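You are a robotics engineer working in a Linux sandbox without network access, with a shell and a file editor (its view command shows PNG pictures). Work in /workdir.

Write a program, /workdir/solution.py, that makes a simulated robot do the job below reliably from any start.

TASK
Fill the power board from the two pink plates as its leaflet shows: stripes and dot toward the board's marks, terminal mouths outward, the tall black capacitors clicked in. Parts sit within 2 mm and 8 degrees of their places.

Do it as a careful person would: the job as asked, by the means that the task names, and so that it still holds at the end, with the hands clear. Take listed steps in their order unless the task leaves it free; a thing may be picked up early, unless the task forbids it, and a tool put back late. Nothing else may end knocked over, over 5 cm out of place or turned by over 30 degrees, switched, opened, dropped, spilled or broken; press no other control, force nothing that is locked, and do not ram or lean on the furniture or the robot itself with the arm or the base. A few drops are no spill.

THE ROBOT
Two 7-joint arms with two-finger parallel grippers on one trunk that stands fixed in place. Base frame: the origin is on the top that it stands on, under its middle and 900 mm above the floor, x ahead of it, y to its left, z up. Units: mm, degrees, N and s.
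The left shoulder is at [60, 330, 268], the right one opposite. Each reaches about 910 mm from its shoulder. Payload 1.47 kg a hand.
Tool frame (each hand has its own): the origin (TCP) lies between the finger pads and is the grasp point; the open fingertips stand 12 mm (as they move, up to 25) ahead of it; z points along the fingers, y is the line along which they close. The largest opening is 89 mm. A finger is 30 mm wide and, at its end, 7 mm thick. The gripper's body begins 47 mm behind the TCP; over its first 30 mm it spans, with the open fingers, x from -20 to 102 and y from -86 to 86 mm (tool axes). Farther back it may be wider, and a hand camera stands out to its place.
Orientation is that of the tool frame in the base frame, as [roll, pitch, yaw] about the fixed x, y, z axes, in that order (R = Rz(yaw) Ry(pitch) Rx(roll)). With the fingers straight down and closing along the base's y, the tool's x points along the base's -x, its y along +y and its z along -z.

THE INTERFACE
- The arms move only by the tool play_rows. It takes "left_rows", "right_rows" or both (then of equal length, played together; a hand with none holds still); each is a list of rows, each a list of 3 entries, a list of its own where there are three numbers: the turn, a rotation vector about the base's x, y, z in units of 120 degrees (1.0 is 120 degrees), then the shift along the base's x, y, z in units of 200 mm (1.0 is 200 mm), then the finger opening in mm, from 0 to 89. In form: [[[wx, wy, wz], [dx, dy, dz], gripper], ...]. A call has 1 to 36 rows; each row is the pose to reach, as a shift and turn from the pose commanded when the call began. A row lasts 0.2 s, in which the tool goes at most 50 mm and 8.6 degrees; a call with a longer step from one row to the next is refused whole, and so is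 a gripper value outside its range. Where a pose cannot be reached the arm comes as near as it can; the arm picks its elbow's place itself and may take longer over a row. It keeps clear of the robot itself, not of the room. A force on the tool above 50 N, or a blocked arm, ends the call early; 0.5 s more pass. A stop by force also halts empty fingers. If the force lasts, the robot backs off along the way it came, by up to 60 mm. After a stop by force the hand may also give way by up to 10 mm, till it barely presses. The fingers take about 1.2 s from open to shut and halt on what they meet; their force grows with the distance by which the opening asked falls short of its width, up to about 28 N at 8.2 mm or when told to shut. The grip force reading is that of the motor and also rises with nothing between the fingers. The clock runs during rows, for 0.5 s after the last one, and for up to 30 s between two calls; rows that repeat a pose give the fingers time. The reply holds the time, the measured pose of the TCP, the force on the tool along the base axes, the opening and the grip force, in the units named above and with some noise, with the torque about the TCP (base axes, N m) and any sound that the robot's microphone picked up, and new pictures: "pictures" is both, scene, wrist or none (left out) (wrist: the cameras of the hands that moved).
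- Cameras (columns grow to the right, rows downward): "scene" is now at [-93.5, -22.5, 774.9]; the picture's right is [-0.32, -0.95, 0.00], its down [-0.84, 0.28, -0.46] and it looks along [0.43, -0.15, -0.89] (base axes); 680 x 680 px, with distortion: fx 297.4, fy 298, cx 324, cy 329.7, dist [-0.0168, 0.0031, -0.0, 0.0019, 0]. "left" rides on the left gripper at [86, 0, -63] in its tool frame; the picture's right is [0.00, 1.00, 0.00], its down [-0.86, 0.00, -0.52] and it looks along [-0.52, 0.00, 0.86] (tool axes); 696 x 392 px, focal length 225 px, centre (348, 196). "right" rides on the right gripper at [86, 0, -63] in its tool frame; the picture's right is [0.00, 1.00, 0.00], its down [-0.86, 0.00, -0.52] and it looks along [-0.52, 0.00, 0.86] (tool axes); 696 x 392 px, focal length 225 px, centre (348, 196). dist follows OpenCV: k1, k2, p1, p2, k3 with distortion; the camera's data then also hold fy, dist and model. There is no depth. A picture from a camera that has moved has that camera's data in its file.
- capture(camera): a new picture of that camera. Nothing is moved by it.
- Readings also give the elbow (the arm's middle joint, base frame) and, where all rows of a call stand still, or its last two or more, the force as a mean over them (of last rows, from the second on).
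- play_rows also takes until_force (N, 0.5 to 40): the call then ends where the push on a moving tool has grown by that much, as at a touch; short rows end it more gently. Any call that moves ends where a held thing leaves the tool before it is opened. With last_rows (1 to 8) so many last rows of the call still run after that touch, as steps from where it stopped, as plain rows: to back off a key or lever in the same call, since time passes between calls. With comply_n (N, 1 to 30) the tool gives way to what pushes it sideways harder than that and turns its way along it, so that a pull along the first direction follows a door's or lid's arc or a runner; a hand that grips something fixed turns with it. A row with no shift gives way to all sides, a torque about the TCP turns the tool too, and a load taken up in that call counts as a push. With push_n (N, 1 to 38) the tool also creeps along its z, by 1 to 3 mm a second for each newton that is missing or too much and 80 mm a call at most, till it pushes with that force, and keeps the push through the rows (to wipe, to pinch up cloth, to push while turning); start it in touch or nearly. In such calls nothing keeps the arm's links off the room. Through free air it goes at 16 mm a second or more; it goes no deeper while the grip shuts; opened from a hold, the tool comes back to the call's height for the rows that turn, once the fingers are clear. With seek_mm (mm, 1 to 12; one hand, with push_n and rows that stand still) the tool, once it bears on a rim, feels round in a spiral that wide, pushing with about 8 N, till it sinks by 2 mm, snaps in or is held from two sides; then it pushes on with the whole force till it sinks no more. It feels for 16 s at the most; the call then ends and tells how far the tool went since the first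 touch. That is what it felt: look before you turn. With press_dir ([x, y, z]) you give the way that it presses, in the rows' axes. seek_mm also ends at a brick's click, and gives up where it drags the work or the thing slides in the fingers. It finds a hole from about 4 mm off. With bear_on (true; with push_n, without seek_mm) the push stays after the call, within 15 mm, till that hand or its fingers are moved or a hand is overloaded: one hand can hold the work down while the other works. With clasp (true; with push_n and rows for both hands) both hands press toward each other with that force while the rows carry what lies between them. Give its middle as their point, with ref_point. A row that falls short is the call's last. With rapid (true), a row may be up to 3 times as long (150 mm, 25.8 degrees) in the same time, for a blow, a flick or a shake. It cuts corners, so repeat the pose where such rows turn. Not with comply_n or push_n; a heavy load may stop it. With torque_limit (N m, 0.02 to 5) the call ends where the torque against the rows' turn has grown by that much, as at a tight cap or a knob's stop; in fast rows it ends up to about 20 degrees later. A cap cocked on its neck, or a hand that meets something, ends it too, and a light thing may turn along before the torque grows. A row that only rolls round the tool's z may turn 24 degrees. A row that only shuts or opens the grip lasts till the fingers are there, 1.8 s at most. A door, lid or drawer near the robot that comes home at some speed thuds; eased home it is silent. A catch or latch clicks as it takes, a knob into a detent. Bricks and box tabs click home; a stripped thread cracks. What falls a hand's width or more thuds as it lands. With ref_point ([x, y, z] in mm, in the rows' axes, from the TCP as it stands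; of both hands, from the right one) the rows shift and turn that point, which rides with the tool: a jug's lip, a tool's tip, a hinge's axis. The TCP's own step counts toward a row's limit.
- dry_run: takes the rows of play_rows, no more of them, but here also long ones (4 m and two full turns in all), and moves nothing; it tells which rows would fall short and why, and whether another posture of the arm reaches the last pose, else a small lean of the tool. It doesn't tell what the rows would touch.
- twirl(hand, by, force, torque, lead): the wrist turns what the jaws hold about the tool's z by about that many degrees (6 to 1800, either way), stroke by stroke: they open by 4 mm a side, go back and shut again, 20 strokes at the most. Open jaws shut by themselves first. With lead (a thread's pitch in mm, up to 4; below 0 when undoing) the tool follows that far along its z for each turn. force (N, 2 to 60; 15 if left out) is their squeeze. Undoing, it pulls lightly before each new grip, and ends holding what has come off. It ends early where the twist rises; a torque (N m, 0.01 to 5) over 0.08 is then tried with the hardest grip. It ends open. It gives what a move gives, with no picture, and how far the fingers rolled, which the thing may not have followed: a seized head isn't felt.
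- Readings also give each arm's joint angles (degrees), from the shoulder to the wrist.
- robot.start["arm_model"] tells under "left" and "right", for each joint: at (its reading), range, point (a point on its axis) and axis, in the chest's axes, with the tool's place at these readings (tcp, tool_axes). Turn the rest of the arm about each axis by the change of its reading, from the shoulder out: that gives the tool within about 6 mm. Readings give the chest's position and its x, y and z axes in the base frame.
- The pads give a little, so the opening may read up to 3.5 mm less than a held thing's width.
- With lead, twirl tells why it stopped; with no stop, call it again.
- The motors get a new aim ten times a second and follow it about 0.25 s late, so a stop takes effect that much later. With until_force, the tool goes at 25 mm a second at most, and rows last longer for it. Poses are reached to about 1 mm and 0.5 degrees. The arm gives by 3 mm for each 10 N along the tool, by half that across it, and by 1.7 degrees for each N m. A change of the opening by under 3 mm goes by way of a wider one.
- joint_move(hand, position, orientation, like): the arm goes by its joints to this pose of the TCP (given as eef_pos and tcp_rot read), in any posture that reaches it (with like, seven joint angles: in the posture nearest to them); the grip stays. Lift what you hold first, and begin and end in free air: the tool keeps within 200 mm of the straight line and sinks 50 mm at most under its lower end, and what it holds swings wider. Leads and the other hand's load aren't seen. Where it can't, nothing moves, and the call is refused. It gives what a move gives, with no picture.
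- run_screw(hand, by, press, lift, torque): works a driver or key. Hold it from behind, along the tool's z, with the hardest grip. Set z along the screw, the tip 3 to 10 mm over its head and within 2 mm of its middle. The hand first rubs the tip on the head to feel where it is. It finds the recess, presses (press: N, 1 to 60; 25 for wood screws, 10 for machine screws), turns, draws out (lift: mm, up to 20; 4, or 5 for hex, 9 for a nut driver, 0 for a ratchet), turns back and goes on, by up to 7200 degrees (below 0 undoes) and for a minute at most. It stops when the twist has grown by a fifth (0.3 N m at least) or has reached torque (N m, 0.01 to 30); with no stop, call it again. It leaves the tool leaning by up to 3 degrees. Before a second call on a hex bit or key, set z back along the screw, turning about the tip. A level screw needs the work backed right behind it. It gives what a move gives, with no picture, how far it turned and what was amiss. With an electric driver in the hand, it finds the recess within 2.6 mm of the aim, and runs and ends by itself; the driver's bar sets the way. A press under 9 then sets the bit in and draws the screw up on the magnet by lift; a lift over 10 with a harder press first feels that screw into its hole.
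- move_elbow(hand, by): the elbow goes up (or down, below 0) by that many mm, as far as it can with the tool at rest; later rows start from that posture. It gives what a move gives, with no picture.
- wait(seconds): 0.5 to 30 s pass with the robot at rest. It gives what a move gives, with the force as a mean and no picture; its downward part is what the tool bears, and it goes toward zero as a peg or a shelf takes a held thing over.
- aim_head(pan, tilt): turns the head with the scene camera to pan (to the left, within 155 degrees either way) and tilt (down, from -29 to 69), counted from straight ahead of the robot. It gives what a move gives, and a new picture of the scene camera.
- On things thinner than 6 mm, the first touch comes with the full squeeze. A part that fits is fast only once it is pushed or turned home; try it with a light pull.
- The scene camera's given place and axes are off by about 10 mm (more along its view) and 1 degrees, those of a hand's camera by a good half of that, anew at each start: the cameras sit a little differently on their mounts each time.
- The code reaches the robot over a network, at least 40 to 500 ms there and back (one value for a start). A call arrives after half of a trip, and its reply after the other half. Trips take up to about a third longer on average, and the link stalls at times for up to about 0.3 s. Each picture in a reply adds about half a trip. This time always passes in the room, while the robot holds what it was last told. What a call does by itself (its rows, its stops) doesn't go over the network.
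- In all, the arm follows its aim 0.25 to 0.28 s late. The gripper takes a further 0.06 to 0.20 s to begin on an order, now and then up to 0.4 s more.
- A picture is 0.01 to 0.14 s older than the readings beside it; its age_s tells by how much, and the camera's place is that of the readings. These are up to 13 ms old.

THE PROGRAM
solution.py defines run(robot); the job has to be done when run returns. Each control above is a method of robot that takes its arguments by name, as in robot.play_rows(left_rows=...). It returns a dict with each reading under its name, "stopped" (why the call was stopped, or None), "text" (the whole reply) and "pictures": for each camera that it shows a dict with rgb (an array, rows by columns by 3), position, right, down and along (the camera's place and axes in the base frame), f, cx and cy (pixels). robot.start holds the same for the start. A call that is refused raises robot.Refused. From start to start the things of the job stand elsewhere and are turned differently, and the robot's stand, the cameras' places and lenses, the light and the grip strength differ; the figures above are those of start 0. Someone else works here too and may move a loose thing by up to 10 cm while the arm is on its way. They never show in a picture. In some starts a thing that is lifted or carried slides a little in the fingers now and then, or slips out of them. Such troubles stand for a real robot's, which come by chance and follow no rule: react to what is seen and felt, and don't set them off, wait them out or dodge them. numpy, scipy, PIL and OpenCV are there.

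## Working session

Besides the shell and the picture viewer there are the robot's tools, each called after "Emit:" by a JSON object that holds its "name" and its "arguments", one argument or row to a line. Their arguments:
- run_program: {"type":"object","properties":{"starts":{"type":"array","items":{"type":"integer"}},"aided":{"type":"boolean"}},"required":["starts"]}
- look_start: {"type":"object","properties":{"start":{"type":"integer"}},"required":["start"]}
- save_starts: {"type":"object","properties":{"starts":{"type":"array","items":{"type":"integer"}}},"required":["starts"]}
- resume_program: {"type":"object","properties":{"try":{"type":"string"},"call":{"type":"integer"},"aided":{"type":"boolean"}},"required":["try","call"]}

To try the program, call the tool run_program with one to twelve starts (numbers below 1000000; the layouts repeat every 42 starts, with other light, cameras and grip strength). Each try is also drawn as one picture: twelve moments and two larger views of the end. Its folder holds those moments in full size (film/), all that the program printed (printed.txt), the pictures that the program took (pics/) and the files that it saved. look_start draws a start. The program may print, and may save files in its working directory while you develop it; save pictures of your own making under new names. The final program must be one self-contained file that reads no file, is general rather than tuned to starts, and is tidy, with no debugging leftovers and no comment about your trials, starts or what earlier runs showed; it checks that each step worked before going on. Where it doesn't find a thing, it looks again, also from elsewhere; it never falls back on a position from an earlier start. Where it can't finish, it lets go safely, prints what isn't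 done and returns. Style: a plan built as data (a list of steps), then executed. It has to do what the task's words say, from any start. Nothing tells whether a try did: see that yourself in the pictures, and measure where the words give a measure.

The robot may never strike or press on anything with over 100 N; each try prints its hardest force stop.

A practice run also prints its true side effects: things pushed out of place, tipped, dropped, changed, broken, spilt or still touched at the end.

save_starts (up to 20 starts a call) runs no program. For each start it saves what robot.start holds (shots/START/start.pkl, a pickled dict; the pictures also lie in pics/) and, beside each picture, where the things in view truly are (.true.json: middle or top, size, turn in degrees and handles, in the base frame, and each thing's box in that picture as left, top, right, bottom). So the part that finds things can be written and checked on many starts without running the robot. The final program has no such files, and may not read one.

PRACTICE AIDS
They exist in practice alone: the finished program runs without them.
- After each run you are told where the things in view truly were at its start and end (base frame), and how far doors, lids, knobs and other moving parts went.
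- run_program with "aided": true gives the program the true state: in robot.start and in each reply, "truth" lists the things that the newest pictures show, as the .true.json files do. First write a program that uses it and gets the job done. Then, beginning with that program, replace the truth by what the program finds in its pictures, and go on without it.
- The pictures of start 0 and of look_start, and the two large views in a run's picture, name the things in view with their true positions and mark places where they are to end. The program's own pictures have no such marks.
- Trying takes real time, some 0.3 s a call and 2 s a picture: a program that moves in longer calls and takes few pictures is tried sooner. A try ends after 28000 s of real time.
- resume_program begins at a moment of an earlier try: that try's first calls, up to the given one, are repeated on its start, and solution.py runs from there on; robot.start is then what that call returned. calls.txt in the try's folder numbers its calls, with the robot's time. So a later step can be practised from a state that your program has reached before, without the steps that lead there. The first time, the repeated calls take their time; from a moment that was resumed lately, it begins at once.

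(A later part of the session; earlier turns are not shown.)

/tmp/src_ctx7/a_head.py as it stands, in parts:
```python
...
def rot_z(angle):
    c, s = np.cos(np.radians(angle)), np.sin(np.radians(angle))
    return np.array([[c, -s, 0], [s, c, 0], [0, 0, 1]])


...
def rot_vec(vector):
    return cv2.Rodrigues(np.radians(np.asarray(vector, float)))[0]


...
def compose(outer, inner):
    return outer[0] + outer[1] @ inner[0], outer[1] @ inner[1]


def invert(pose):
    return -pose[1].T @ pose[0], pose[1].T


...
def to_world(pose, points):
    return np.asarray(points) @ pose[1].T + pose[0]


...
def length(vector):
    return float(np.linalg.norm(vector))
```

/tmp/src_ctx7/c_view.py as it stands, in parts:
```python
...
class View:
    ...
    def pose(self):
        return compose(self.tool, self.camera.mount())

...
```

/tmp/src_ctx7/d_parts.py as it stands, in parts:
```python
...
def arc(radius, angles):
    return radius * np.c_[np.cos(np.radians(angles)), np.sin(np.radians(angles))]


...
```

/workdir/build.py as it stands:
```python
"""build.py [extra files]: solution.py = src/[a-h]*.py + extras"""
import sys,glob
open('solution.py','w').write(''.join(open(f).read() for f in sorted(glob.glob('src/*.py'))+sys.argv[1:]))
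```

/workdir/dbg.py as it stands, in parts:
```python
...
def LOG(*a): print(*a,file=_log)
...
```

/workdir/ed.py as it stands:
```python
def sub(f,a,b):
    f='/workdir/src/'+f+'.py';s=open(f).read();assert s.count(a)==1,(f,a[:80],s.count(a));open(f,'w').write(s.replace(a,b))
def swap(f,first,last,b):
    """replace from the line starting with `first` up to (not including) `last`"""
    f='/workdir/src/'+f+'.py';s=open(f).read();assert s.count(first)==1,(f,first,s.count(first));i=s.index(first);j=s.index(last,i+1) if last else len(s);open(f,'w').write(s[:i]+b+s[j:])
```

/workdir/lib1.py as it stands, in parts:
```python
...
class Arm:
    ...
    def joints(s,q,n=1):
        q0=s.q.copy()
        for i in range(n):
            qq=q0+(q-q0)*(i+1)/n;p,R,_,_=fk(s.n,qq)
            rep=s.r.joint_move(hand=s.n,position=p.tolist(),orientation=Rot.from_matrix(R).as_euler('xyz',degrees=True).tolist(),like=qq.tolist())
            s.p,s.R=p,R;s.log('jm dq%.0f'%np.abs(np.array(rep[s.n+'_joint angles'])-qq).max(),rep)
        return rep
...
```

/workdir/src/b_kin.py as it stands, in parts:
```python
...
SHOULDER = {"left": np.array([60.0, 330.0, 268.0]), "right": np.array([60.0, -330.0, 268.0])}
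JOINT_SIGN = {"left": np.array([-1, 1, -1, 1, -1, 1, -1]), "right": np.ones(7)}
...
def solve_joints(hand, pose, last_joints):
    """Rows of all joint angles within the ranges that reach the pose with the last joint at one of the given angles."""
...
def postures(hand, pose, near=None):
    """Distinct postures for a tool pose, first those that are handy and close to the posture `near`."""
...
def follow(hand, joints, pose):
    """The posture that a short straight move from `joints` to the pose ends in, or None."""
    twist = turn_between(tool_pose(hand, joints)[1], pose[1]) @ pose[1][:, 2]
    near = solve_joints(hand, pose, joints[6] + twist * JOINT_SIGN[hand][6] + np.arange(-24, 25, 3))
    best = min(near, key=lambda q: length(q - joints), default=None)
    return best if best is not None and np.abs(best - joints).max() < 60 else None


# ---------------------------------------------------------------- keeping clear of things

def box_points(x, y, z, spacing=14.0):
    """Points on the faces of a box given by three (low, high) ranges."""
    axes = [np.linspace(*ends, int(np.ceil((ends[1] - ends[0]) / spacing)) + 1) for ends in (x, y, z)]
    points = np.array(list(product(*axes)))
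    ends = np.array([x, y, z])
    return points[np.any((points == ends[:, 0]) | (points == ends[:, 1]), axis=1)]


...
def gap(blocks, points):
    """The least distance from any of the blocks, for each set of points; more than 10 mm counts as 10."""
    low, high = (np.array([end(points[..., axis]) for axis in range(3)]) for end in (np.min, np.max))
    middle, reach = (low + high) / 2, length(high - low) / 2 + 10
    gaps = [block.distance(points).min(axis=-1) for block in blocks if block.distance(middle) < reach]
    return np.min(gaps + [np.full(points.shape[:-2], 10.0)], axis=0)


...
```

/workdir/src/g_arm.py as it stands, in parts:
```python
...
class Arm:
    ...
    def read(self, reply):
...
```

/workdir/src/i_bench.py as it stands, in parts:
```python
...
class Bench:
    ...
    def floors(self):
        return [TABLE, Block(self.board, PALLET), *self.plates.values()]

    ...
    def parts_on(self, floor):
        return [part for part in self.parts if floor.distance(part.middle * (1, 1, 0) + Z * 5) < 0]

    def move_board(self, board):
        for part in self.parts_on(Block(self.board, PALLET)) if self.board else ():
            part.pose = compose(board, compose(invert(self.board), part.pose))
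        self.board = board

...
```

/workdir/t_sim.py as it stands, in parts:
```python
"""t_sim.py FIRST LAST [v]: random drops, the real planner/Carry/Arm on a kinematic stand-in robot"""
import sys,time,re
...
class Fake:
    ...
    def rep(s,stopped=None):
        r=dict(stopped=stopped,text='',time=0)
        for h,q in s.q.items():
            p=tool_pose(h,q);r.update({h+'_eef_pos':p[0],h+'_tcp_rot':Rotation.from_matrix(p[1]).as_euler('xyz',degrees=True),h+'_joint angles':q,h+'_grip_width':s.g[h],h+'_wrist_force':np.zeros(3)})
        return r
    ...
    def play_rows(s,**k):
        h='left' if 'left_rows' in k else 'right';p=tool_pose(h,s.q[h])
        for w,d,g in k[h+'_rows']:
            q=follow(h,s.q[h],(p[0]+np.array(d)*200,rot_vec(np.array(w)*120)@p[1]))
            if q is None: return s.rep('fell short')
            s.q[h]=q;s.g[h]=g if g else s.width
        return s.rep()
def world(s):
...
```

```bash
cd /workdir; export OMP_NUM_THREADS=1 OPENBLAS_NUM_THREADS=1
python - <<'E'
s=open('t_sim.py').read()
s=s.replace("            if q is None: return s.rep('fell short')","            if q is None:\n                if 'V' in __import__('os').environ: print('SHORT',h,s.q[h].round(),p[0].round(),np.array(d)*200,np.array(w)*120,__import__('traceback').format_stack()[-4][-70:])\n                return s.rep('fell short')")
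open('t_sim.py','w').write(s)
E
V=1 timeout 570 python t_all.py 14 23 17
```

```text
23 ov11 b5 r b5 p6 w2 l b5 p6 w2 !film the left arm did not arrive (fell  !film the left arm did not arrive (fell  wander 0 26s
14 ov11 b5 r b5 p6 w2 l b5 p6 w2 trans l SEAT(25,25 c8) !regulthe left arm did not arrive (fell  !regulthe left arm did not arrive (fell  wander 0 40s
SHORT left [ 40.  -2.  12. 149.   1.  33.  36.] [286.  35. 100.] [ -0.    0.  -39.2] [ 0.  0. -0.]   File "<string>", line 1338, in glide

SHORT left [  40.   -2.   12.  149.    1.   33. -144.] [286.  35. 100.] [ -0.    0.  -39.2] [ 0.  0. -0.]   File "<string>", line 1338, in glide

SHORT left [ 28.  -2.  14. 151.   1.  31. -56.] [330.  90. 100.] [  0.   0. -49.] [-0.  0.  0.]   File "<string>", line 1338, in glide

SHORT left [ 28.  -2.  14. 151.   1.  31. 124.] [330.  90. 100.] [  0.   0. -49.] [-0.  0.  0.]   File "<string>", line 1338, in glide

17 ov11 b5 r b5 p6 w2 l b5 p6 w2 !film the left arm did not arrive (fell  !film the left arm did not arrive (fell  trans r up(25,25 c10) wander 1 38s
```

```bash
cd /workdir; export OMP_NUM_THREADS=1 OPENBLAS_NUM_THREADS=1
python - <<'E'
from ed import *
swap('b_kin','''    near = solve_joints(hand, pose, joints[6] + twist''','''

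# ---------------------------------------------------------------- keeping clear''','''    near = solve_joints(hand, pose, joints[6] + twist * JOINT_SIGN[hand][6] + np.sinh(np.linspace(-3.9, 3.9, 35)))
    near = near[np.abs(near - joints).max(axis=1) < 60]
    return near[np.argmin(np.linalg.norm(near - joints, axis=1))] if len(near) else None
''')
E
(V=1 timeout 1500 python t_all.py > /tmp/all.txt 2>&1 &); sleep 575; cat /tmp/all.txt
```

```text
1 ov11 b5 r b5 p6 w2 l b5 p6 w2 wander 0 17s
0 ov11 b5 r b5 p6 w2 l b5 p6 w2 wander 0 19s
2 ov11 b5 r b5 p6 w2 l b5 p6 w2 wander 1 24s
3 ov11 b5 r b5 p6 w2 l b5 p6 w2 wander 0 24s
4 ov11 b5 r b5 p6 w2 l b5 p6 w2 wander 0 22s
5 ov11 b5 r b5 p6 w2 l b5 p6 w2 !transthe left arm did not arrive (fell  wander 0 30s
6 ov11 b5 r b5 p6 w2 l b5 p6 w2 wander 0 23s
8 ov11 b5 r b5 p6 w2 l b5 p6 w2 wander 0 19s
7 ov11 b5 r b5 p6 w2 l b5 p6 w2 wander 1 34s
9 ov11 b5 r b5 p6 w2 l b5 p6 w2 wander 0 20s
10 ov11 b5 r b5 p6 w2 l b5 p6 w2 wander 1 26s
11 ov11 b5 r b5 p6 w2 l b5 p6 w2 wander 0 23s
12 ov11 b5 r b5 p6 w2 l b5 p6 w2 !transthe left arm did not arrive (fell  !transthe left arm did not arrive (fell  !transthe left arm did not arrive (fell  FAIL wander 0 33s
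13 ov11 b5 r b5 p6 w2 l b5 p6 w2 !bridgthe left arm did not arrive (fell  wander 0 20s
14 ov11 b5 r b5 p6 w2 l b5 p6 w2 trans l SEAT(25,25 c8) wander 0 31s
15 ov11 b5 r b5 p6 w2 l b5 p6 w2 wander 1 30s
16 ov11 b5 r b5 p6 w2 l b5 p6 w2 trans l SEAT(25,25 c8) wander 0 27s
17 ov11 b5 r b5 p6 w2 l b5 p6 w2 trans r up(25,25 c10) wander 2 39s
18 ov11 b5 r b5 p6 w2 l b5 p6 w2 wander 0 27s
19 ov11 b5 r b5 p6 w2 l b5 p6 w2 !ring the left arm did not arrive (fell  !ring the left arm did not arrive (fell  wander 0 28s
20 ov11 b5 r b5 p6 w2 l b5 p6 w2 wander 0 21s
22 ov11 b5 r b5 p6 w2 l b5 p6 w2 wander 0 18s
21 ov11 b5 r b5 p6 w2 l b5 p5 w2 wander 2 36s
23 ov11 b5 r b5 p6 w2 l b5 p6 w2 wander 0 24s
25 ov11 b5 r b5 p6 w2 l b5 p6 w2 wander 0 20s
24 ov11 b5 r b5 p6 w2 l b5 p6 w2 wander 1 33s
26 ov11 b5 r b5 p6 w2 l b5 p6 w2 wander 0 18s
27 ov11 b5 r b5 p6 w2 l b5 p6 w2 wander 1 29s
28 ov11 b5 r b5 p6 w2 l b5 p6 w2 wander 0 19s
30 ov11 b5 r b5 p6 w2 l b5 p6 w2 wander 0 21s
29 ov11 b5 r b5 p6 w2 l b5 p6 w2 wander 0 28s
31 ov11 b5 r b5 p6 w2 l b5 p6 w2 wander 1 30s
32 ov11 b5 r b5 p6 w2 l b5 p6 w2 outpu r SEAT(20,20 c8) wander 0 33s
33 ov11 b5 r b5 p6 w2 l b5 p6 w2 wander 0 26s
34 ov11 b5 r b5 p6 w2 l b5 p6 w2 wander 0 33s
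35 ov11 b5 r b5 p6 w2 l b5 p6 w2 wander 0 18s
36 ov11 b5 r b5 p6 w2 l b5 p6 w2 wander 0 20s
37 ov11 b5 r b5 p6 w2 l b5 p6 w2 wander 0 19s
38 ov11 b5 r b5 p6 w2 l b5 p6 w2 wander 0 21s
39 ov11 b5 r b5 p6 w2 l b5 p6 w2 wander 1 26s
40 ov11 b5 r b5 p6 w2 l b5 p6 w2 !regulthe left arm did not arrive (fell  !regulthe left arm did not arrive (fell  wander 0 22s
SHORT left [ 25.  -1.  19. 152.   0.  29.  38.] [319.  84.  51.] [ 0.    0.   -3.67] [0. 0. 0.]   File "<string>", line 1338, in glide

SHORT left [  22.    2.   16.  149.   -1.   29. -146.] [354. 100.  51.] [ 0.    0.   11.33] [0. 0. 0.]   File "<string>", line 1338, in glide

SHORT left [  22.    2.   16.  149.   -1.   29. -146.] [354. 100.  51.] [ 0.    0.   11.33] [0. 0. 0.]   File "<string>", line 1338, in glide

SHORT left [  22.    2.   16.  149.   -1.   29. -146.] [354. 100.  51.] [ 0.    0.   11.33] [0. 0. 0.]   File "<string>", line 1338, in glide

41 ov11 b5 r b5 p6 w2 l b5 p6 w2 wander 0 26s
```

```bash
cd /workdir; export OMP_NUM_THREADS=1 OPENBLAS_NUM_THREADS=1
python - <<'E'
s=open('t_sim.py').read()
s=s.replace("            if q is None:\n","            if q is None and abs(s.q[h][1])<8: q=next(postures(h,(p[0]+np.array(d)*200,rot_vec(np.array(w)*120)@p[1]),s.q[h]),None)\n            if q is None:\n")
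open('t_sim.py','w').write(s)
E
cat > exp10.py <<'E'


# ---- practice only: the program's idea of where the pallet or a plate is gets shifted once
_rng2=np.random.default_rng();_when=[int(_rng2.integers(0,34))]
def _shift(s,side):
    b=s.bench;floor=b.floors()[1] if side is None else b.plates[side]
    rest=[f for f in b.floors()[1:] if length(f.pose[0]-floor.pose[0])>1]+b.furniture
    for _ in range(300):
        d=np.r_[arc(_rng2.uniform(12,90),[_rng2.uniform(0,360)])[0],0];a=_rng2.normal(0,6)
        new=(floor.pose[0]+d,rot_z(a)@floor.pose[1]);P=to_world(new,box_points(*floor.ranges))
        if gap(rest,P)>0 and P[:,1].min()>b.table[0][1] and min(np.hypot(*(P-q)[:,:2].T).min() for q in SHOULDER.values())>70: break
    else: return
    T=compose(new,invert(floor.pose));LOG('#### SHIFT',side,d,a);print('shift',side,d.round(),round(a),s.kind.name)
    if side is None: b.move_board(new);b.board_patch=compose(T,b.board_patch)
    else:
        for p in b.parts_on(floor)+b.holes[side]: p.pose=compose(T,p.pose)
        floor.pose=new;b.plate_patches[side]=compose(T,b.plate_patches[side])
def _hook(name):
    f=getattr(Carry,name)
    def g(s):
        if _when[0]==0:
            side=min(s.bench.plates,key=lambda k:length(s.bench.plates[k].pose[0]-s.part.pose[0]))
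            _shift(s,side if name=='take' and _rng2.random()<0.75 else None)
        _when[0]-=1;f(s)
    setattr(Carry,name,g)
_hook('take');_hook('deliver')
E
python build.py dbg.py exp10.py
```

```text
(no output)
```

Emit:
{"name": "run_program", "arguments": {
  "starts": [224,226,227,242,233,215,222,229],
  "aided": true
}}

```text
start 224: the program ran to its end; ended at 1022 s after 533 calls; force stops 0; side effects: none; picture: runs/022_start224/film.png
truly, at the start (base frame, mm): solder pallet middle [330.0, -189.0, 12.0], turned -87.0 degrees; potted transformer middle [429.0, 114.0, 25.0], turned -25.0 degrees; finned regulator middle [397.0, 50.0, 27.0], turned -115.0 degrees; ring choke middle [381.0, 137.0, 24.0], turned -115.0 degrees; bridge rectifier middle [350.0, 72.0, 14.0], turned -25.0 degrees; film capacitor middle [339.0, 157.0, 18.0], turned -115.0 degrees; film capacitor middle [308.0, 92.0, 18.0], turned -25.0 degrees; mains terminal middle [281.0, 142.0, 18.0], turned -115.0 degrees; filter capacitor middle [307.0, -377.0, 21.0], turned -91.0 degrees; filter capacitor middle [306.0, -425.0, 21.0], turned 89.0 degrees; filter capacitor middle [305.0, -473.0, 21.0], turned 179.0 degrees; upright fuse holder middle [211.0, -471.0, 21.0], turned -1.0 degrees; output relay middle [259.0, -386.0, 19.0], turned 89.0 degrees; output relay middle [257.0, -456.0, 19.0], turned -91.0 degrees; output terminal middle [213.0, -375.0, 18.0], turned -91.0 degrees; output terminal middle [212.0, -423.0, 18.0], turned 89.0 degrees
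truly, at the end (base frame, mm): solder pallet middle [328.0, -188.0, 12.0], turned -86.0 degrees; potted transformer middle [375.0, -109.0, 32.0], turned -86.0 degrees; finned regulator middle [382.0, -267.0, 35.0], turned -86.0 degrees; ring choke middle [330.0, -104.0, 31.0], turned -86.0 degrees; bridge rectifier middle [333.0, -146.0, 21.0], turned -86.0 degrees; film capacitor middle [297.0, -151.0, 25.0], turned -87.0 degrees; film capacitor middle [295.0, -107.0, 25.0], turned 94.0 degrees; mains terminal middle [260.0, -122.0, 25.0], turned -86.0 degrees; filter capacitor middle [340.0, -250.0, 28.0], turned -87.0 degrees; filter capacitor middle [336.0, -184.0, 28.0], turned -85.0 degrees; filter capacitor middle [338.0, -217.0, 28.0], turned -90.0 degrees; upright fuse holder middle [342.0, -282.0, 29.0], turned 93.0 degrees; output relay middle [305.0, -266.0, 26.0], turned -86.0 degrees; output relay middle [301.0, -212.0, 26.0], turned -86.0 degrees; output terminal middle [265.0, -214.0, 25.0], turned -86.0 degrees; output terminal middle [269.0, -269.0, 25.0], turned -87.0 degrees
shift None [-11. -24.   0.] 1 film capacitor
Trouble in 'set the film capacitor at (-40, -28)': the board is not where it was
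The board is filled.
views 154 worst [1.5 3.8] ['snap-i unseen'] cpu 85

start 226: the program ran to its end; ended at 2293 s after 1056 calls; force stops 0; side effects: none; picture: runs/022_start226/film.png
truly, at the start (base frame, mm): solder pallet middle [315.0, -224.0, 12.0], turned -85.0 degrees; potted transformer middle [429.0, 71.0, 25.0], turned -24.0 degrees; finned regulator middle [398.0, 6.0, 27.0], turned -114.0 degrees; ring choke middle [379.0, 93.0, 24.0], turned -114.0 degrees; bridge rectifier middle [350.0, 27.0, 14.0], turned -24.0 degrees; film capacitor middle [337.0, 111.0, 18.0], turned -114.0 degrees; film capacitor middle [308.0, 46.0, 18.0], turned -24.0 degrees; mains terminal middle [280.0, 95.0, 18.0], turned -114.0 degrees; filter capacitor middle [324.0, -412.0, 21.0], turned -91.0 degrees; filter capacitor middle [323.0, -460.0, 21.0], turned 89.0 degrees; filter capacitor middle [322.0, -508.0, 21.0], turned 179.0 degrees; upright fuse holder middle [228.0, -507.0, 21.0], turned -1.0 degrees; output relay middle [275.0, -421.0, 19.0], turned 89.0 degrees; output relay middle [275.0, -491.0, 19.0], turned -91.0 degrees; output terminal middle [230.0, -411.0, 18.0], turned -91.0 degrees; output terminal middle [229.0, -459.0, 18.0], turned 89.0 degrees
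truly, at the end (base frame, mm): solder pallet middle [314.0, -226.0, 12.0], turned -85.0 degrees; potted transformer middle [359.0, -145.0, 32.0], turned -85.0 degrees; finned regulator middle [371.0, -303.0, 35.0], turned -84.0 degrees; ring choke middle [313.0, -141.0, 31.0], turned -85.0 degrees; bridge rectifier middle [318.0, -183.0, 21.0], turned -85.0 degrees; film capacitor middle [282.0, -189.0, 25.0], turned 94.0 degrees; film capacitor middle [278.0, -145.0, 25.0], turned 96.0 degrees; mains terminal middle [244.0, -162.0, 25.0], turned -85.0 degrees; filter capacitor middle [328.0, -287.0, 28.0], turned -85.0 degrees; filter capacitor middle [322.0, -222.0, 28.0], turned -85.0 degrees; filter capacitor middle [325.0, -254.0, 28.0], turned -85.0 degrees; upright fuse holder middle [330.0, -319.0, 29.0], turned 95.0 degrees; output relay middle [288.0, -251.0, 26.0], turned -85.0 degrees; output relay middle [293.0, -304.0, 26.0], turned -85.0 degrees; output terminal middle [253.0, -254.0, 25.0], turned -84.0 degrees; output terminal middle [258.0, -308.0, 25.0], turned -85.0 degrees
Trouble in 'set the film capacitor at (-40, -28)': the left arm was stopped on its way (stopped (left hand): the held thing left the tool; the commanded pose is now the measured one)
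Trouble in 'set the film capacitor at (-40, -28)': the left arm did not arrive (it fell short)
shift None [-55.  38.   0.] -1 film capacitor
Trouble in 'set the film capacitor at (-40, -28)': the left arm did not arrive (stopped in row 2 (left hand): the force on the tool changed by as much as was asked; the commanded pose now lies on the row's line, as far along as the tool got)
Trouble in 'set the output relay at (22, -28)': the output relay does not go into its holes
The board is filled.
views 316 worst [1.3 1.4] ['snap-i unseen'] cpu 550

start 227: the program ran to its end; ended at 18117 s after 6858 calls; force stops 0; side effects: none; picture: runs/022_start227/film.png
truly, at the start (base frame, mm): solder pallet middle [329.0, -234.0, 12.0], turned -94.0 degrees; potted transformer middle [429.0, 78.0, 25.0], turned -7.0 degrees; finned regulator middle [418.0, 7.0, 27.0], turned -97.0 degrees; ring choke middle [376.0, 84.0, 24.0], turned -97.0 degrees; bridge rectifier middle [367.0, 13.0, 14.0], turned -7.0 degrees; film capacitor middle [330.0, 90.0, 18.0], turned -97.0 degrees; film capacitor middle [321.0, 18.0, 18.0], turned -7.0 degrees; mains terminal middle [280.0, 58.0, 18.0], turned -97.0 degrees; filter capacitor middle [350.0, -413.0, 21.0], turned -92.0 degrees; filter capacitor middle [348.0, -461.0, 21.0], turned 88.0 degrees; upright fuse holder middle [252.0, -505.0, 21.0], turned -2.0 degrees; output relay middle [301.0, -421.0, 19.0], turned 88.0 degrees; output terminal middle [256.0, -409.0, 18.0], turned -92.0 degrees; output terminal middle [254.0, -457.0, 18.0], turned 88.0 degrees; snap-in capacitor middle [399.0, -423.0, 28.0], turned 88.0 degrees; snap-in capacitor middle [397.0, -482.0, 28.0], turned -2.0 degrees
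truly, at the end (base frame, mm): solder pallet middle [323.0, -227.0, 12.0], turned -94.0 degrees; potted transformer middle [380.0, -155.0, 32.0], turned -93.0 degrees; finned regulator middle [367.0, -312.0, 35.0], turned -94.0 degrees; ring choke middle [336.0, -143.0, 31.0], turned -94.0 degrees; bridge rectifier middle [363.0, 10.0, 14.0], turned -96.0 degrees; film capacitor middle [342.0, -376.0, 6.0], turned 165.0 degrees; film capacitor middle [325.0, 87.0, 18.0], turned 84.0 degrees; mains terminal middle [263.0, -153.0, 25.0], turned -94.0 degrees; filter capacitor middle [327.0, -289.0, 28.0], turned -91.0 degrees; filter capacitor middle [329.0, -257.0, 28.0], turned -95.0 degrees; filter capacitor middle [331.0, -224.0, 28.0], turned -94.0 degrees; upright fuse holder middle [324.0, -321.0, 29.0], turned 86.0 degrees; output relay middle [294.0, -247.0, 26.0], turned -94.0 degrees; output relay middle [290.0, -301.0, 26.0], turned -93.0 degrees; output terminal middle [258.0, -245.0, 25.0], turned -94.0 degrees; snap-in capacitor middle [373.0, -260.0, 36.0], turned -95.0 degrees
acitor at (-40, -28)': no way was found to bring the film capacitor to its place
Trouble in 'set the film capacitor at (-40, -28)': no way was found to bring the film capacitor to its place
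Trouble in 'set the film capacitor at (-84, -28)': the left arm did not arrive (stopped in row 5 (left hand): the force on the tool changed by as much as was asked; the commanded pose now lies on the row's line, as far along as the tool got)
Trouble in 'set the film capacitor at (-40, -28)': the board is not where it was
Trouble in 'set the film capacitor at (-40, -28)': the film capacitor does not go into its holes
Trouble in 'set the film capacitor at (-40, -28)': the film capacitor does not go into its holes
Trouble in 'set the film capacitor at (-40, -28)': the film capacitor does not go into its holes
Trouble in 'set the bridge rectifier at (-42, 8)': the bridge rectifier does not go into its holes
Trouble in 'set the bridge rectifier at (-42, 8)': the bridge rectifier does not go into its holes
Trouble in 'set the bridge rectifier at (-42, 8)': the bridge rectifier does not go into its holes
Trouble in 'set the bridge rectifier at (-42, 8)': the bridge rectifier does not go into its holes
Trouble in 'set the bridge rectifier at (-42, 8)': the bridge rectifier does not go into its holes
Trouble in 'set the bridge rectifier at (-42, 8)': the bridge rectifier does not go into its holes
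Trouble in 'set the mains terminal at (-70, -64)': the left arm did not arrive (stopped in row 2 (left hand): the force on the tool changed by as much as was asked; the commanded pose now lies on the row's line, as far along as the tool got)
Trouble in 'set the mains terminal at (-70, -64)': the right arm did not arrive (stopped in row 3 (right hand): the force on the tool changed by as much as was asked; the commanded pose now lies on the row's line, as far along as the tool got)
Trouble in 'set the mains terminal at (-70, -64)': the left arm did not arrive (stopped in row 2 (left hand): the force on the tool changed by as much as was asked; the commanded pose now lies on the row's line, as far along as the tool got)
Trouble in 'set the mains terminal at (-70, -64)': the right arm has no free way
Not done: set the film capacitor at (-84, -28)
Not done: set the film capacitor at (-40, -28)
Not done: set the bridge rectifier at (-42, 8)
Not done: set the output terminal at (76, -64)
views 2193 worst [1.1 2.9] ['film c unseen', 'film c unseen', 'bridge unseen', 'output unseen'] cpu 5360

start 242: the program ran to its end; ended at 1442 s after 842 calls; force stops 0; side effects: none; picture: runs/022_start242/film.png
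truly, at the start (base frame, mm): solder pallet middle [259.0, -192.0, 12.0], turned -92.0 degrees; potted transformer middle [261.0, 158.0, 25.0], turned 16.0 degrees; finned regulator middle [279.0, 88.0, 27.0], turned -74.0 degrees; ring choke middle [209.0, 143.0, 24.0], turned -74.0 degrees; bridge rectifier middle [230.0, 74.0, 14.0], turned 16.0 degrees; film capacitor middle [165.0, 130.0, 18.0], turned -74.0 degrees; film capacitor middle [185.0, 61.0, 18.0], turned 16.0 degrees; mains terminal middle [132.0, 81.0, 18.0], turned -74.0 degrees; filter capacitor middle [275.0, -377.0, 21.0], turned -96.0 degrees; filter capacitor middle [270.0, -425.0, 21.0], turned 84.0 degrees; filter capacitor middle [265.0, -472.0, 21.0], turned 174.0 degrees; upright fuse holder middle [171.0, -462.0, 21.0], turned -6.0 degrees; output relay middle [226.0, -382.0, 19.0], turned 84.0 degrees; output relay middle [219.0, -451.0, 19.0], turned -96.0 degrees; output terminal middle [182.0, -367.0, 18.0], turned -96.0 degrees; output terminal middle [177.0, -415.0, 18.0], turned 84.0 degrees
truly, at the end (base frame, mm): solder pallet middle [256.0, -190.0, 12.0], turned -91.0 degrees; potted transformer middle [310.0, -115.0, 32.0], turned -91.0 degrees; finned regulator middle [305.0, -273.0, 35.0], turned -91.0 degrees; ring choke middle [266.0, -106.0, 31.0], turned -91.0 degrees; bridge rectifier middle [266.0, -148.0, 21.0], turned -91.0 degrees; film capacitor middle [230.0, -150.0, 25.0], turned -91.0 degrees; film capacitor middle [231.0, -105.0, 25.0], turned 89.0 degrees; mains terminal middle [194.0, -119.0, 25.0], turned -91.0 degrees; filter capacitor middle [264.0, -252.0, 28.0], turned -91.0 degrees; filter capacitor middle [265.0, -186.0, 28.0], turned -92.0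 degrees; filter capacitor middle [264.0, -219.0, 28.0], turned -91.0 degrees; upright fuse holder middle [263.0, -284.0, 29.0], turned 88.0 degrees; output relay middle [227.0, -265.0, 26.0], turned -90.0 degrees; output relay middle [228.0, -212.0, 26.0], turned -91.0 degrees; output terminal middle [192.0, -210.0, 25.0], turned -91.0 degrees; output terminal middle [191.0, -264.0, 25.0], turned -91.0 degrees
shift None [-13.  -6.   0.] 13 filter capacitor
Trouble in 'set the filter capacitor at (62, 8)': the board is not where it was
Trouble in 'set the ring choke at (-84, 8)': there is no room for the hand at the ring choke
Trouble in 'set the ring choke at (-84, 8)': the ring choke did not get to its place
The board is filled.
views 237 worst [1.5 1.4] ['snap-i unseen', 'snap-i unseen'] cpu 227

start 233: the program ran to its end; ended at 931 s after 513 calls; force stops 0; side effects: none; picture: runs/022_start233/film.png
truly, at the start (base frame, mm): solder pallet middle [293.0, -217.0, 12.0], turned -107.0 degrees; potted transformer middle [402.0, 77.0, 25.0], turned -16.0 degrees; finned regulator middle [380.0, 9.0, 27.0], turned -106.0 degrees; ring choke middle [350.0, 92.0, 24.0], turned -106.0 degrees; bridge rectifier middle [330.0, 23.0, 14.0], turned -16.0 degrees; film capacitor middle [306.0, 105.0, 18.0], turned -106.0 degrees; film capacitor middle [286.0, 36.0, 18.0], turned -16.0 degrees; mains terminal middle [251.0, 81.0, 18.0], turned -106.0 degrees; filter capacitor middle [328.0, -419.0, 21.0], turned -84.0 degrees; filter capacitor middle [338.0, -515.0, 21.0], turned -174.0 degrees; upright fuse holder middle [244.0, -525.0, 21.0], turned 6.0 degrees; output relay middle [281.0, -434.0, 19.0], turned 96.0 degrees; output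 relay middle [288.0, -504.0, 19.0], turned -84.0 degrees; output terminal middle [234.0, -429.0, 18.0], turned -84.0 degrees; output terminal middle [239.0, -477.0, 18.0], turned 96.0 degrees; snap-in capacitor middle [378.0, -422.0, 28.0], turned 96.0 degrees
truly, at the end (base frame, mm): solder pallet middle [293.0, -217.0, 12.0], turned -106.0 degrees; potted transformer middle [365.0, -158.0, 32.0], turned -106.0 degrees; finned regulator middle [318.0, -310.0, 35.0], turned -106.0 degrees; ring choke middle [325.0, -138.0, 31.0], turned -107.0 degrees; bridge rectifier middle [313.0, -179.0, 21.0], turned -107.0 degrees; film capacitor middle [277.0, -171.0, 25.0], turned -106.0 degrees; film capacitor middle [291.0, -128.0, 25.0], turned -106.0 degrees; mains terminal middle [252.0, -132.0, 25.0], turned -106.0 degrees; filter capacitor middle [283.0, -279.0, 28.0], turned -108.0 degrees; filter capacitor middle [302.0, -215.0, 28.0], turned -108.0 degrees; filter capacitor middle [292.0, -246.0, 28.0], turned -106.0 degrees; upright fuse holder middle [274.0, -309.0, 29.0], turned 76.0 degrees; output relay middle [245.0, -282.0, 26.0], turned -107.0 degrees; output relay middle [260.0, -230.0, 26.0], turned -106.0 degrees; output terminal middle [225.0, -219.0, 25.0], turned -107.0 degrees; output terminal middle [211.0, -272.0, 25.0], turned -107.0 degrees
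shift right [12. 20.  0.] -2 output relay
Trouble in 'set the output relay at (76, -28)': the output relay is not where it was
The board is filled.
views 149 worst [1.8 2.7] ['snap-i unseen', 'snap-i unseen'] cpu 85

start 215: the program ran to its end; ended at 790 s after 525 calls; force stops 0; side effects: none; picture: runs/022_start215/film.png
truly, at the start (base frame, mm): solder pallet middle [310.0, -215.0, 12.0], turned -106.0 degrees; potted transformer middle [322.0, 84.0, 25.0], turned -5.0 degrees; finned regulator middle [313.0, 13.0, 27.0], turned -95.0 degrees; ring choke middle [268.0, 89.0, 24.0], turned -95.0 degrees; bridge rectifier middle [262.0, 17.0, 14.0], turned -5.0 degrees; film capacitor middle [222.0, 93.0, 18.0], turned -95.0 degrees; film capacitor middle [216.0, 21.0, 18.0], turned -5.0 degrees; mains terminal middle [173.0, 58.0, 18.0], turned -95.0 degrees; filter capacitor middle [241.0, -426.0, 21.0], turned -86.0 degrees; filter capacitor middle [244.0, -474.0, 21.0], turned 94.0 degrees; filter capacitor middle [248.0, -522.0, 21.0], turned -176.0 degrees; upright fuse holder middle [154.0, -529.0, 21.0], turned 4.0 degrees; output relay middle [194.0, -440.0, 19.0], turned 94.0 degrees; output relay middle [199.0, -509.0, 19.0], turned -86.0 degrees; output terminal middle [147.0, -433.0, 18.0], turned -86.0 degrees; output terminal middle [151.0, -481.0, 18.0], turned 94.0 degrees
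truly, at the end (base frame, mm): solder pallet middle [310.0, -215.0, 12.0], turned -105.0 degrees; potted transformer middle [380.0, -156.0, 32.0], turned -106.0 degrees; finned regulator middle [336.0, -308.0, 35.0], turned -105.0 degrees; ring choke middle [340.0, -136.0, 31.0], turned -106.0 degrees; bridge rectifier middle [329.0, -177.0, 21.0], turned -106.0 degrees; film capacitor middle [294.0, -169.0, 25.0], turned -106.0 degrees; film capacitor middle [306.0, -126.0, 25.0], turned 74.0 degrees; mains terminal middle [267.0, -130.0, 25.0], turned -106.0 degrees; filter capacitor middle [301.0, -276.0, 28.0], turned -105.0 degrees; filter capacitor middle [319.0, -213.0, 28.0], turned -104.0 degrees; filter capacitor middle [310.0, -245.0, 28.0], turned -107.0 degrees; upright fuse holder middle [292.0, -307.0, 29.0], turned 73.0 degrees; output relay middle [262.0, -281.0, 26.0], turned -105.0 degrees; output relay middle [277.0, -229.0, 26.0], turned -105.0 degrees; output terminal middle [243.0, -219.0, 25.0], turned -106.0 degrees; output terminal middle [228.0, -271.0, 25.0], turned -106.0 degrees
shift None [-19.  34.   0.] 1 bridge rectifier
Trouble in 'set the bridge rectifier at (-42, 8)': the board is not where it was
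The board is filled.
views 154 worst [1.2 1.7] ['snap-i unseen', 'snap-i unseen'] cpu 91

start 222: the program ran to its end; ended at 1021 s after 525 calls; force stops 0; side effects: none; picture: runs/022_start222/film.png
truly, at the start (base frame, mm): solder pallet middle [325.0, -206.0, 12.0], turned -83.0 degrees; potted transformer middle [351.0, 100.0, 25.0], turned -5.0 degrees; finned regulator middle [343.0, 29.0, 27.0], turned -95.0 degrees; ring choke middle [297.0, 104.0, 24.0], turned -95.0 degrees; bridge rectifier middle [292.0, 33.0, 14.0], turned -5.0 degrees; film capacitor middle [252.0, 108.0, 18.0], turned -95.0 degrees; film capacitor middle [246.0, 36.0, 18.0], turned -5.0 degrees; mains terminal middle [203.0, 74.0, 18.0], turned -95.0 degrees; filter capacitor middle [231.0, -419.0, 21.0], turned -89.0 degrees; filter capacitor middle [233.0, -467.0, 21.0], turned 91.0 degrees; filter capacitor middle [234.0, -515.0, 21.0], turned -179.0 degrees; upright fuse holder middle [140.0, -517.0, 21.0], turned 1.0 degrees; output relay middle [184.0, -430.0, 19.0], turned 91.0 degrees; output relay middle [185.0, -500.0, 19.0], turned -89.0 degrees; output terminal middle [137.0, -421.0, 18.0], turned -89.0 degrees; output terminal middle [139.0, -469.0, 18.0], turned 91.0 degrees
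truly, at the end (base frame, mm): solder pallet middle [264.0, -200.0, 12.0], turned -84.0 degrees; potted transformer middle [307.0, -120.0, 32.0], turned -84.0 degrees; finned regulator middle [322.0, -277.0, 35.0], turned -84.0 degrees; ring choke middle [263.0, -116.0, 31.0], turned -82.0 degrees; bridge rectifier middle [268.0, -158.0, 21.0], turned -84.0 degrees; film capacitor middle [227.0, -120.0, 25.0], turned -83.0 degrees; film capacitor middle [232.0, -164.0, 25.0], turned -84.0 degrees; mains terminal middle [193.0, -137.0, 25.0], turned -85.0 degrees; filter capacitor middle [278.0, -261.0, 28.0], turned -84.0 degrees; filter capacitor middle [271.0, -195.0, 28.0], turned -85.0 degrees; filter capacitor middle [275.0, -228.0, 28.0], turned -85.0 degrees; upright fuse holder middle [281.0, -293.0, 29.0], turned 95.0 degrees; output relay middle [244.0, -279.0, 26.0], turned -84.0 degrees; output relay middle [238.0, -225.0, 26.0], turned -84.0 degrees; output terminal middle [203.0, -229.0, 25.0], turned -84.0 degrees; output terminal middle [208.0, -282.0, 25.0], turned -83.0 degrees
shift right [64. 41.  0.] -6 output relay
Trouble in 'set the output relay at (76, -28)': the output relay is not where it was
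The board is filled.
views 155 worst [1.4 2.3] ['snap-i unseen', 'snap-i unseen'] cpu 95

start 229: the program ran to its end; ended at 1196 s after 668 calls; force stops 0; side effects: none; picture: runs/022_start229/film.png
truly, at the start (base frame, mm): solder pallet middle [275.0, -207.0, 12.0], turned -89.0 degrees; potted transformer middle [399.0, 117.0, 25.0], turned 9.0 degrees; finned regulator middle [408.0, 45.0, 27.0], turned -81.0 degrees; ring choke middle [346.0, 108.0, 24.0], turned -81.0 degrees; bridge rectifier middle [357.0, 37.0, 14.0], turned 9.0 degrees; film capacitor middle [300.0, 101.0, 18.0], turned -81.0 degrees; film capacitor middle [312.0, 30.0, 18.0], turned 9.0 degrees; mains terminal middle [261.0, 56.0, 18.0], turned -81.0 degrees; filter capacitor middle [329.0, -442.0, 21.0], turned -92.0 degrees; filter capacitor middle [327.0, -490.0, 21.0], turned 88.0 degrees; filter capacitor middle [325.0, -538.0, 21.0], turned 178.0 degrees; upright fuse holder middle [231.0, -534.0, 21.0], turned -2.0 degrees; output relay middle [280.0, -450.0, 19.0], turned 88.0 degrees; output relay middle [277.0, -520.0, 19.0], turned -92.0 degrees; output terminal middle [235.0, -438.0, 18.0], turned -92.0 degrees; output terminal middle [233.0, -486.0, 18.0], turned 88.0 degrees
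truly, at the end (base frame, mm): solder pallet middle [274.0, -207.0, 12.0], turned -89.0 degrees; potted transformer middle [324.0, -129.0, 32.0], turned -89.0 degrees; finned regulator middle [326.0, -287.0, 35.0], turned -89.0 degrees; ring choke middle [280.0, -123.0, 31.0], turned -88.0 degrees; bridge rectifier middle [281.0, -164.0, 21.0], turned -89.0 degrees; film capacitor middle [245.0, -168.0, 25.0], turned -89.0 degrees; film capacitor middle [244.0, -124.0, 25.0], turned 91.0 degrees; mains terminal middle [208.0, -139.0, 25.0], turned -89.0 degrees; filter capacitor middle [284.0, -269.0, 28.0], turned -88.0 degrees; filter capacitor middle [282.0, -203.0, 28.0], turned -90.0 degrees; filter capacitor middle [283.0, -236.0, 28.0], turned -89.0 degrees; upright fuse holder middle [284.0, -301.0, 29.0], turned 91.0 degrees; output relay middle [248.0, -284.0, 26.0], turned -88.0 degrees; output relay middle [247.0, -230.0, 26.0], turned -88.0 degrees; output terminal middle [211.0, -231.0, 25.0], turned -89.0 degrees; output terminal middle [212.0, -285.0, 25.0], turned -90.0 degrees
truly, parts that move: power strip switch turns from -7 (shut) to 7 (open) degrees: 7 at the start, 7 to 7 on the way, 7 at the end
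shift None [14. 43.  0.] -3 regulator
Trouble in 'set the regulator at (82, 52)': the regulator does not go into its holes
Trouble in 'set the snap-in capacitor at (30, 52)': the right arm was stopped on its way (stopped (right hand): the held thing left the tool; the commanded pose is now the measured one)
The board is filled.
views 186 worst [1.7 1.2] [] cpu 147
```

```bash
cd /workdir; ls runs/022_start227 | head -5; grep -n "^####\|^==\|^!!" runs/022_start227/log.txt | cut -c1-190 | head -90
```

```text
calls.txt
film
film.png
log.txt
pics
3:#### bring the arms to their starting places
13:#### find the board, the plates and the furniture
41:#### find the parts in the right plate
61:#### find the parts in the left plate
81:!! travel NoWay the left arm has no free way
88:!! travel NoWay the left arm has no free way
89:!! travel NoWay the left arm has no free way
101:#### keep pictures of the bench
115:#### set the film capacitor at (-84, -28)
117:== film capacitor left from [329.9   89.87  12.01   0.     0.   -97.04] to [ 307.74 -148.35   19.      0.      0.    -94.45] tool [ 330.   90.   40. -180.    0.  -97.] -> [-180.    0.  -
159:#### set the film capacitor at (-40, -28)
161:== film capacitor left from [321.43  18.44  12.01  -0.    -0.    -6.86] to [ 302.49 -191.31   18.97    0.      0.    -93.99] tool [321.  18.  40. 180.  -0.  -7.] -> [-180.    0.  -94.] c
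205:#### set the bridge rectifier at (-42, 8)
207:== bridge rectifier left from [367.08  12.94  12.01   0.    -0.01  -7.05] to [ 334.74 -188.93   19.45    0.      0.    -93.68] tool [367.  13.  39. 180.   0. 173.] -> [180.   0.  86.] co
245:#### set the mains terminal at (-70, -64)
247:== mains terminal left from [279.5   57.65  12.01   0.     0.01 -97.06] to [ 265.03 -156.78   19.18    0.      0.    -93.61] tool [ 280.   58.   40. -180.    0.  -97.] -> [-180.    0.  -
287:#### set the output terminal at (22, -64)
289:== output terminal right from [ 256.34 -408.49   12.     -0.     -0.    -92.49] to [ 259.03 -248.73   19.38    0.      0.    -93.66] tool [ 256. -408.   40.  180.   -0.  -92.] -> [-180. 
309:!! measure_held Trouble the output terminal has turned in the fingers
315:!! measure_held Trouble the output terminal is not between the fingers
320:#### take stock after a trouble
420:!! travel NoWay the right arm has no free way
421:!! travel NoWay the right arm has no free way
422:!! travel NoWay the right arm has no free way
423:!! travel NoWay the right arm has no free way
424:!! travel NoWay the right arm has no free way
425:!! travel NoWay the right arm has no free way
426:!! travel NoWay the right arm has no free way
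427:!! travel NoWay the right arm has no free way
428:!! travel NoWay the right arm has no free way
429:!! travel NoWay the right arm has no free way
430:!! travel NoWay the right arm has no free way
431:!! travel NoWay the right arm has no free way
432:!! travel NoWay the right arm has no free way
433:!! travel NoWay the right arm has no free way
434:!! travel NoWay the right arm has no free way
435:!! travel NoWay the right arm has no free way
436:!! travel NoWay the right arm has no free way
437:!! travel NoWay the right arm has no free way
438:!! travel NoWay the right arm has no free way
439:!! travel NoWay the right arm has no free way
440:!! travel NoWay the right arm has no free way
441:!! travel NoWay the right arm has no free way
445:!! travel NoWay the right arm has no free way
446:!! travel NoWay the right arm has no free way
447:!! travel NoWay the right arm has no free way
448:!! travel NoWay the right arm has no free way
449:!! travel NoWay the right arm has no free way
450:!! travel NoWay the right arm has no free way
454:!! travel NoWay the right arm has no free way
455:!! travel NoWay the right arm has no free way
456:!! travel NoWay the right arm has no free way
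461:!! travel NoWay the left arm has no free way
462:!! travel NoWay the left arm has no free way
463:!! travel NoWay the left arm has no free way
464:!! travel NoWay the left arm has no free way
465:!! travel NoWay the left arm has no free way
466:!! travel NoWay the left arm has no free way
471:!! travel NoWay the left arm has no free way
472:!! travel NoWay the left arm has no free way
478:!! travel NoWay the left arm has no free way
490:!! travel NoWay the left arm has no free way
491:!! travel NoWay the left arm has no free way
492:!! travel NoWay the left arm has no free way
493:!! travel NoWay the left arm has no free way
494:!! travel NoWay the left arm has no free way
495:!! travel NoWay the left arm has no free way
499:!! travel NoWay the left arm has no free way
500:!! travel NoWay the left arm has no free way
503:!! travel NoWay the left arm has no free way
504:!! travel NoWay the left arm has no free way
513:!! travel NoWay the left arm has no free way
514:!! travel NoWay the left arm has no free way
519:!! travel NoWay the left arm has no free way
520:!! travel NoWay the left arm has no free way
521:!! travel NoWay the left arm has no free way
528:#### set the output terminal at (22, -64)
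530:== output terminal right from [ 253.75 -456.82   12.28    0.09    0.09   87.52] to [ 259.56 -249.22   18.74    0.      0.    -93.55] tool [ 254. -457.   41. -180.    0.   88.] -> [-180. 
571:#### set the output terminal at (76, -64)
572:!! next_move Trouble no output terminal was found
574:#### take stock after a trouble
670:!! travel NoWay the right arm has no free way
671:!! travel NoWay the right arm has no free way
672:!! travel NoWay the right arm has no free way
673:!! travel NoWay the right arm has no free way
674:!! travel NoWay the right arm has no free way
675:!! travel NoWay the right arm has no free way
676:!! travel NoWay the right arm has no free way
677:!! travel NoWay the right arm has no free way
678:!! travel NoWay the right arm has no free way
```

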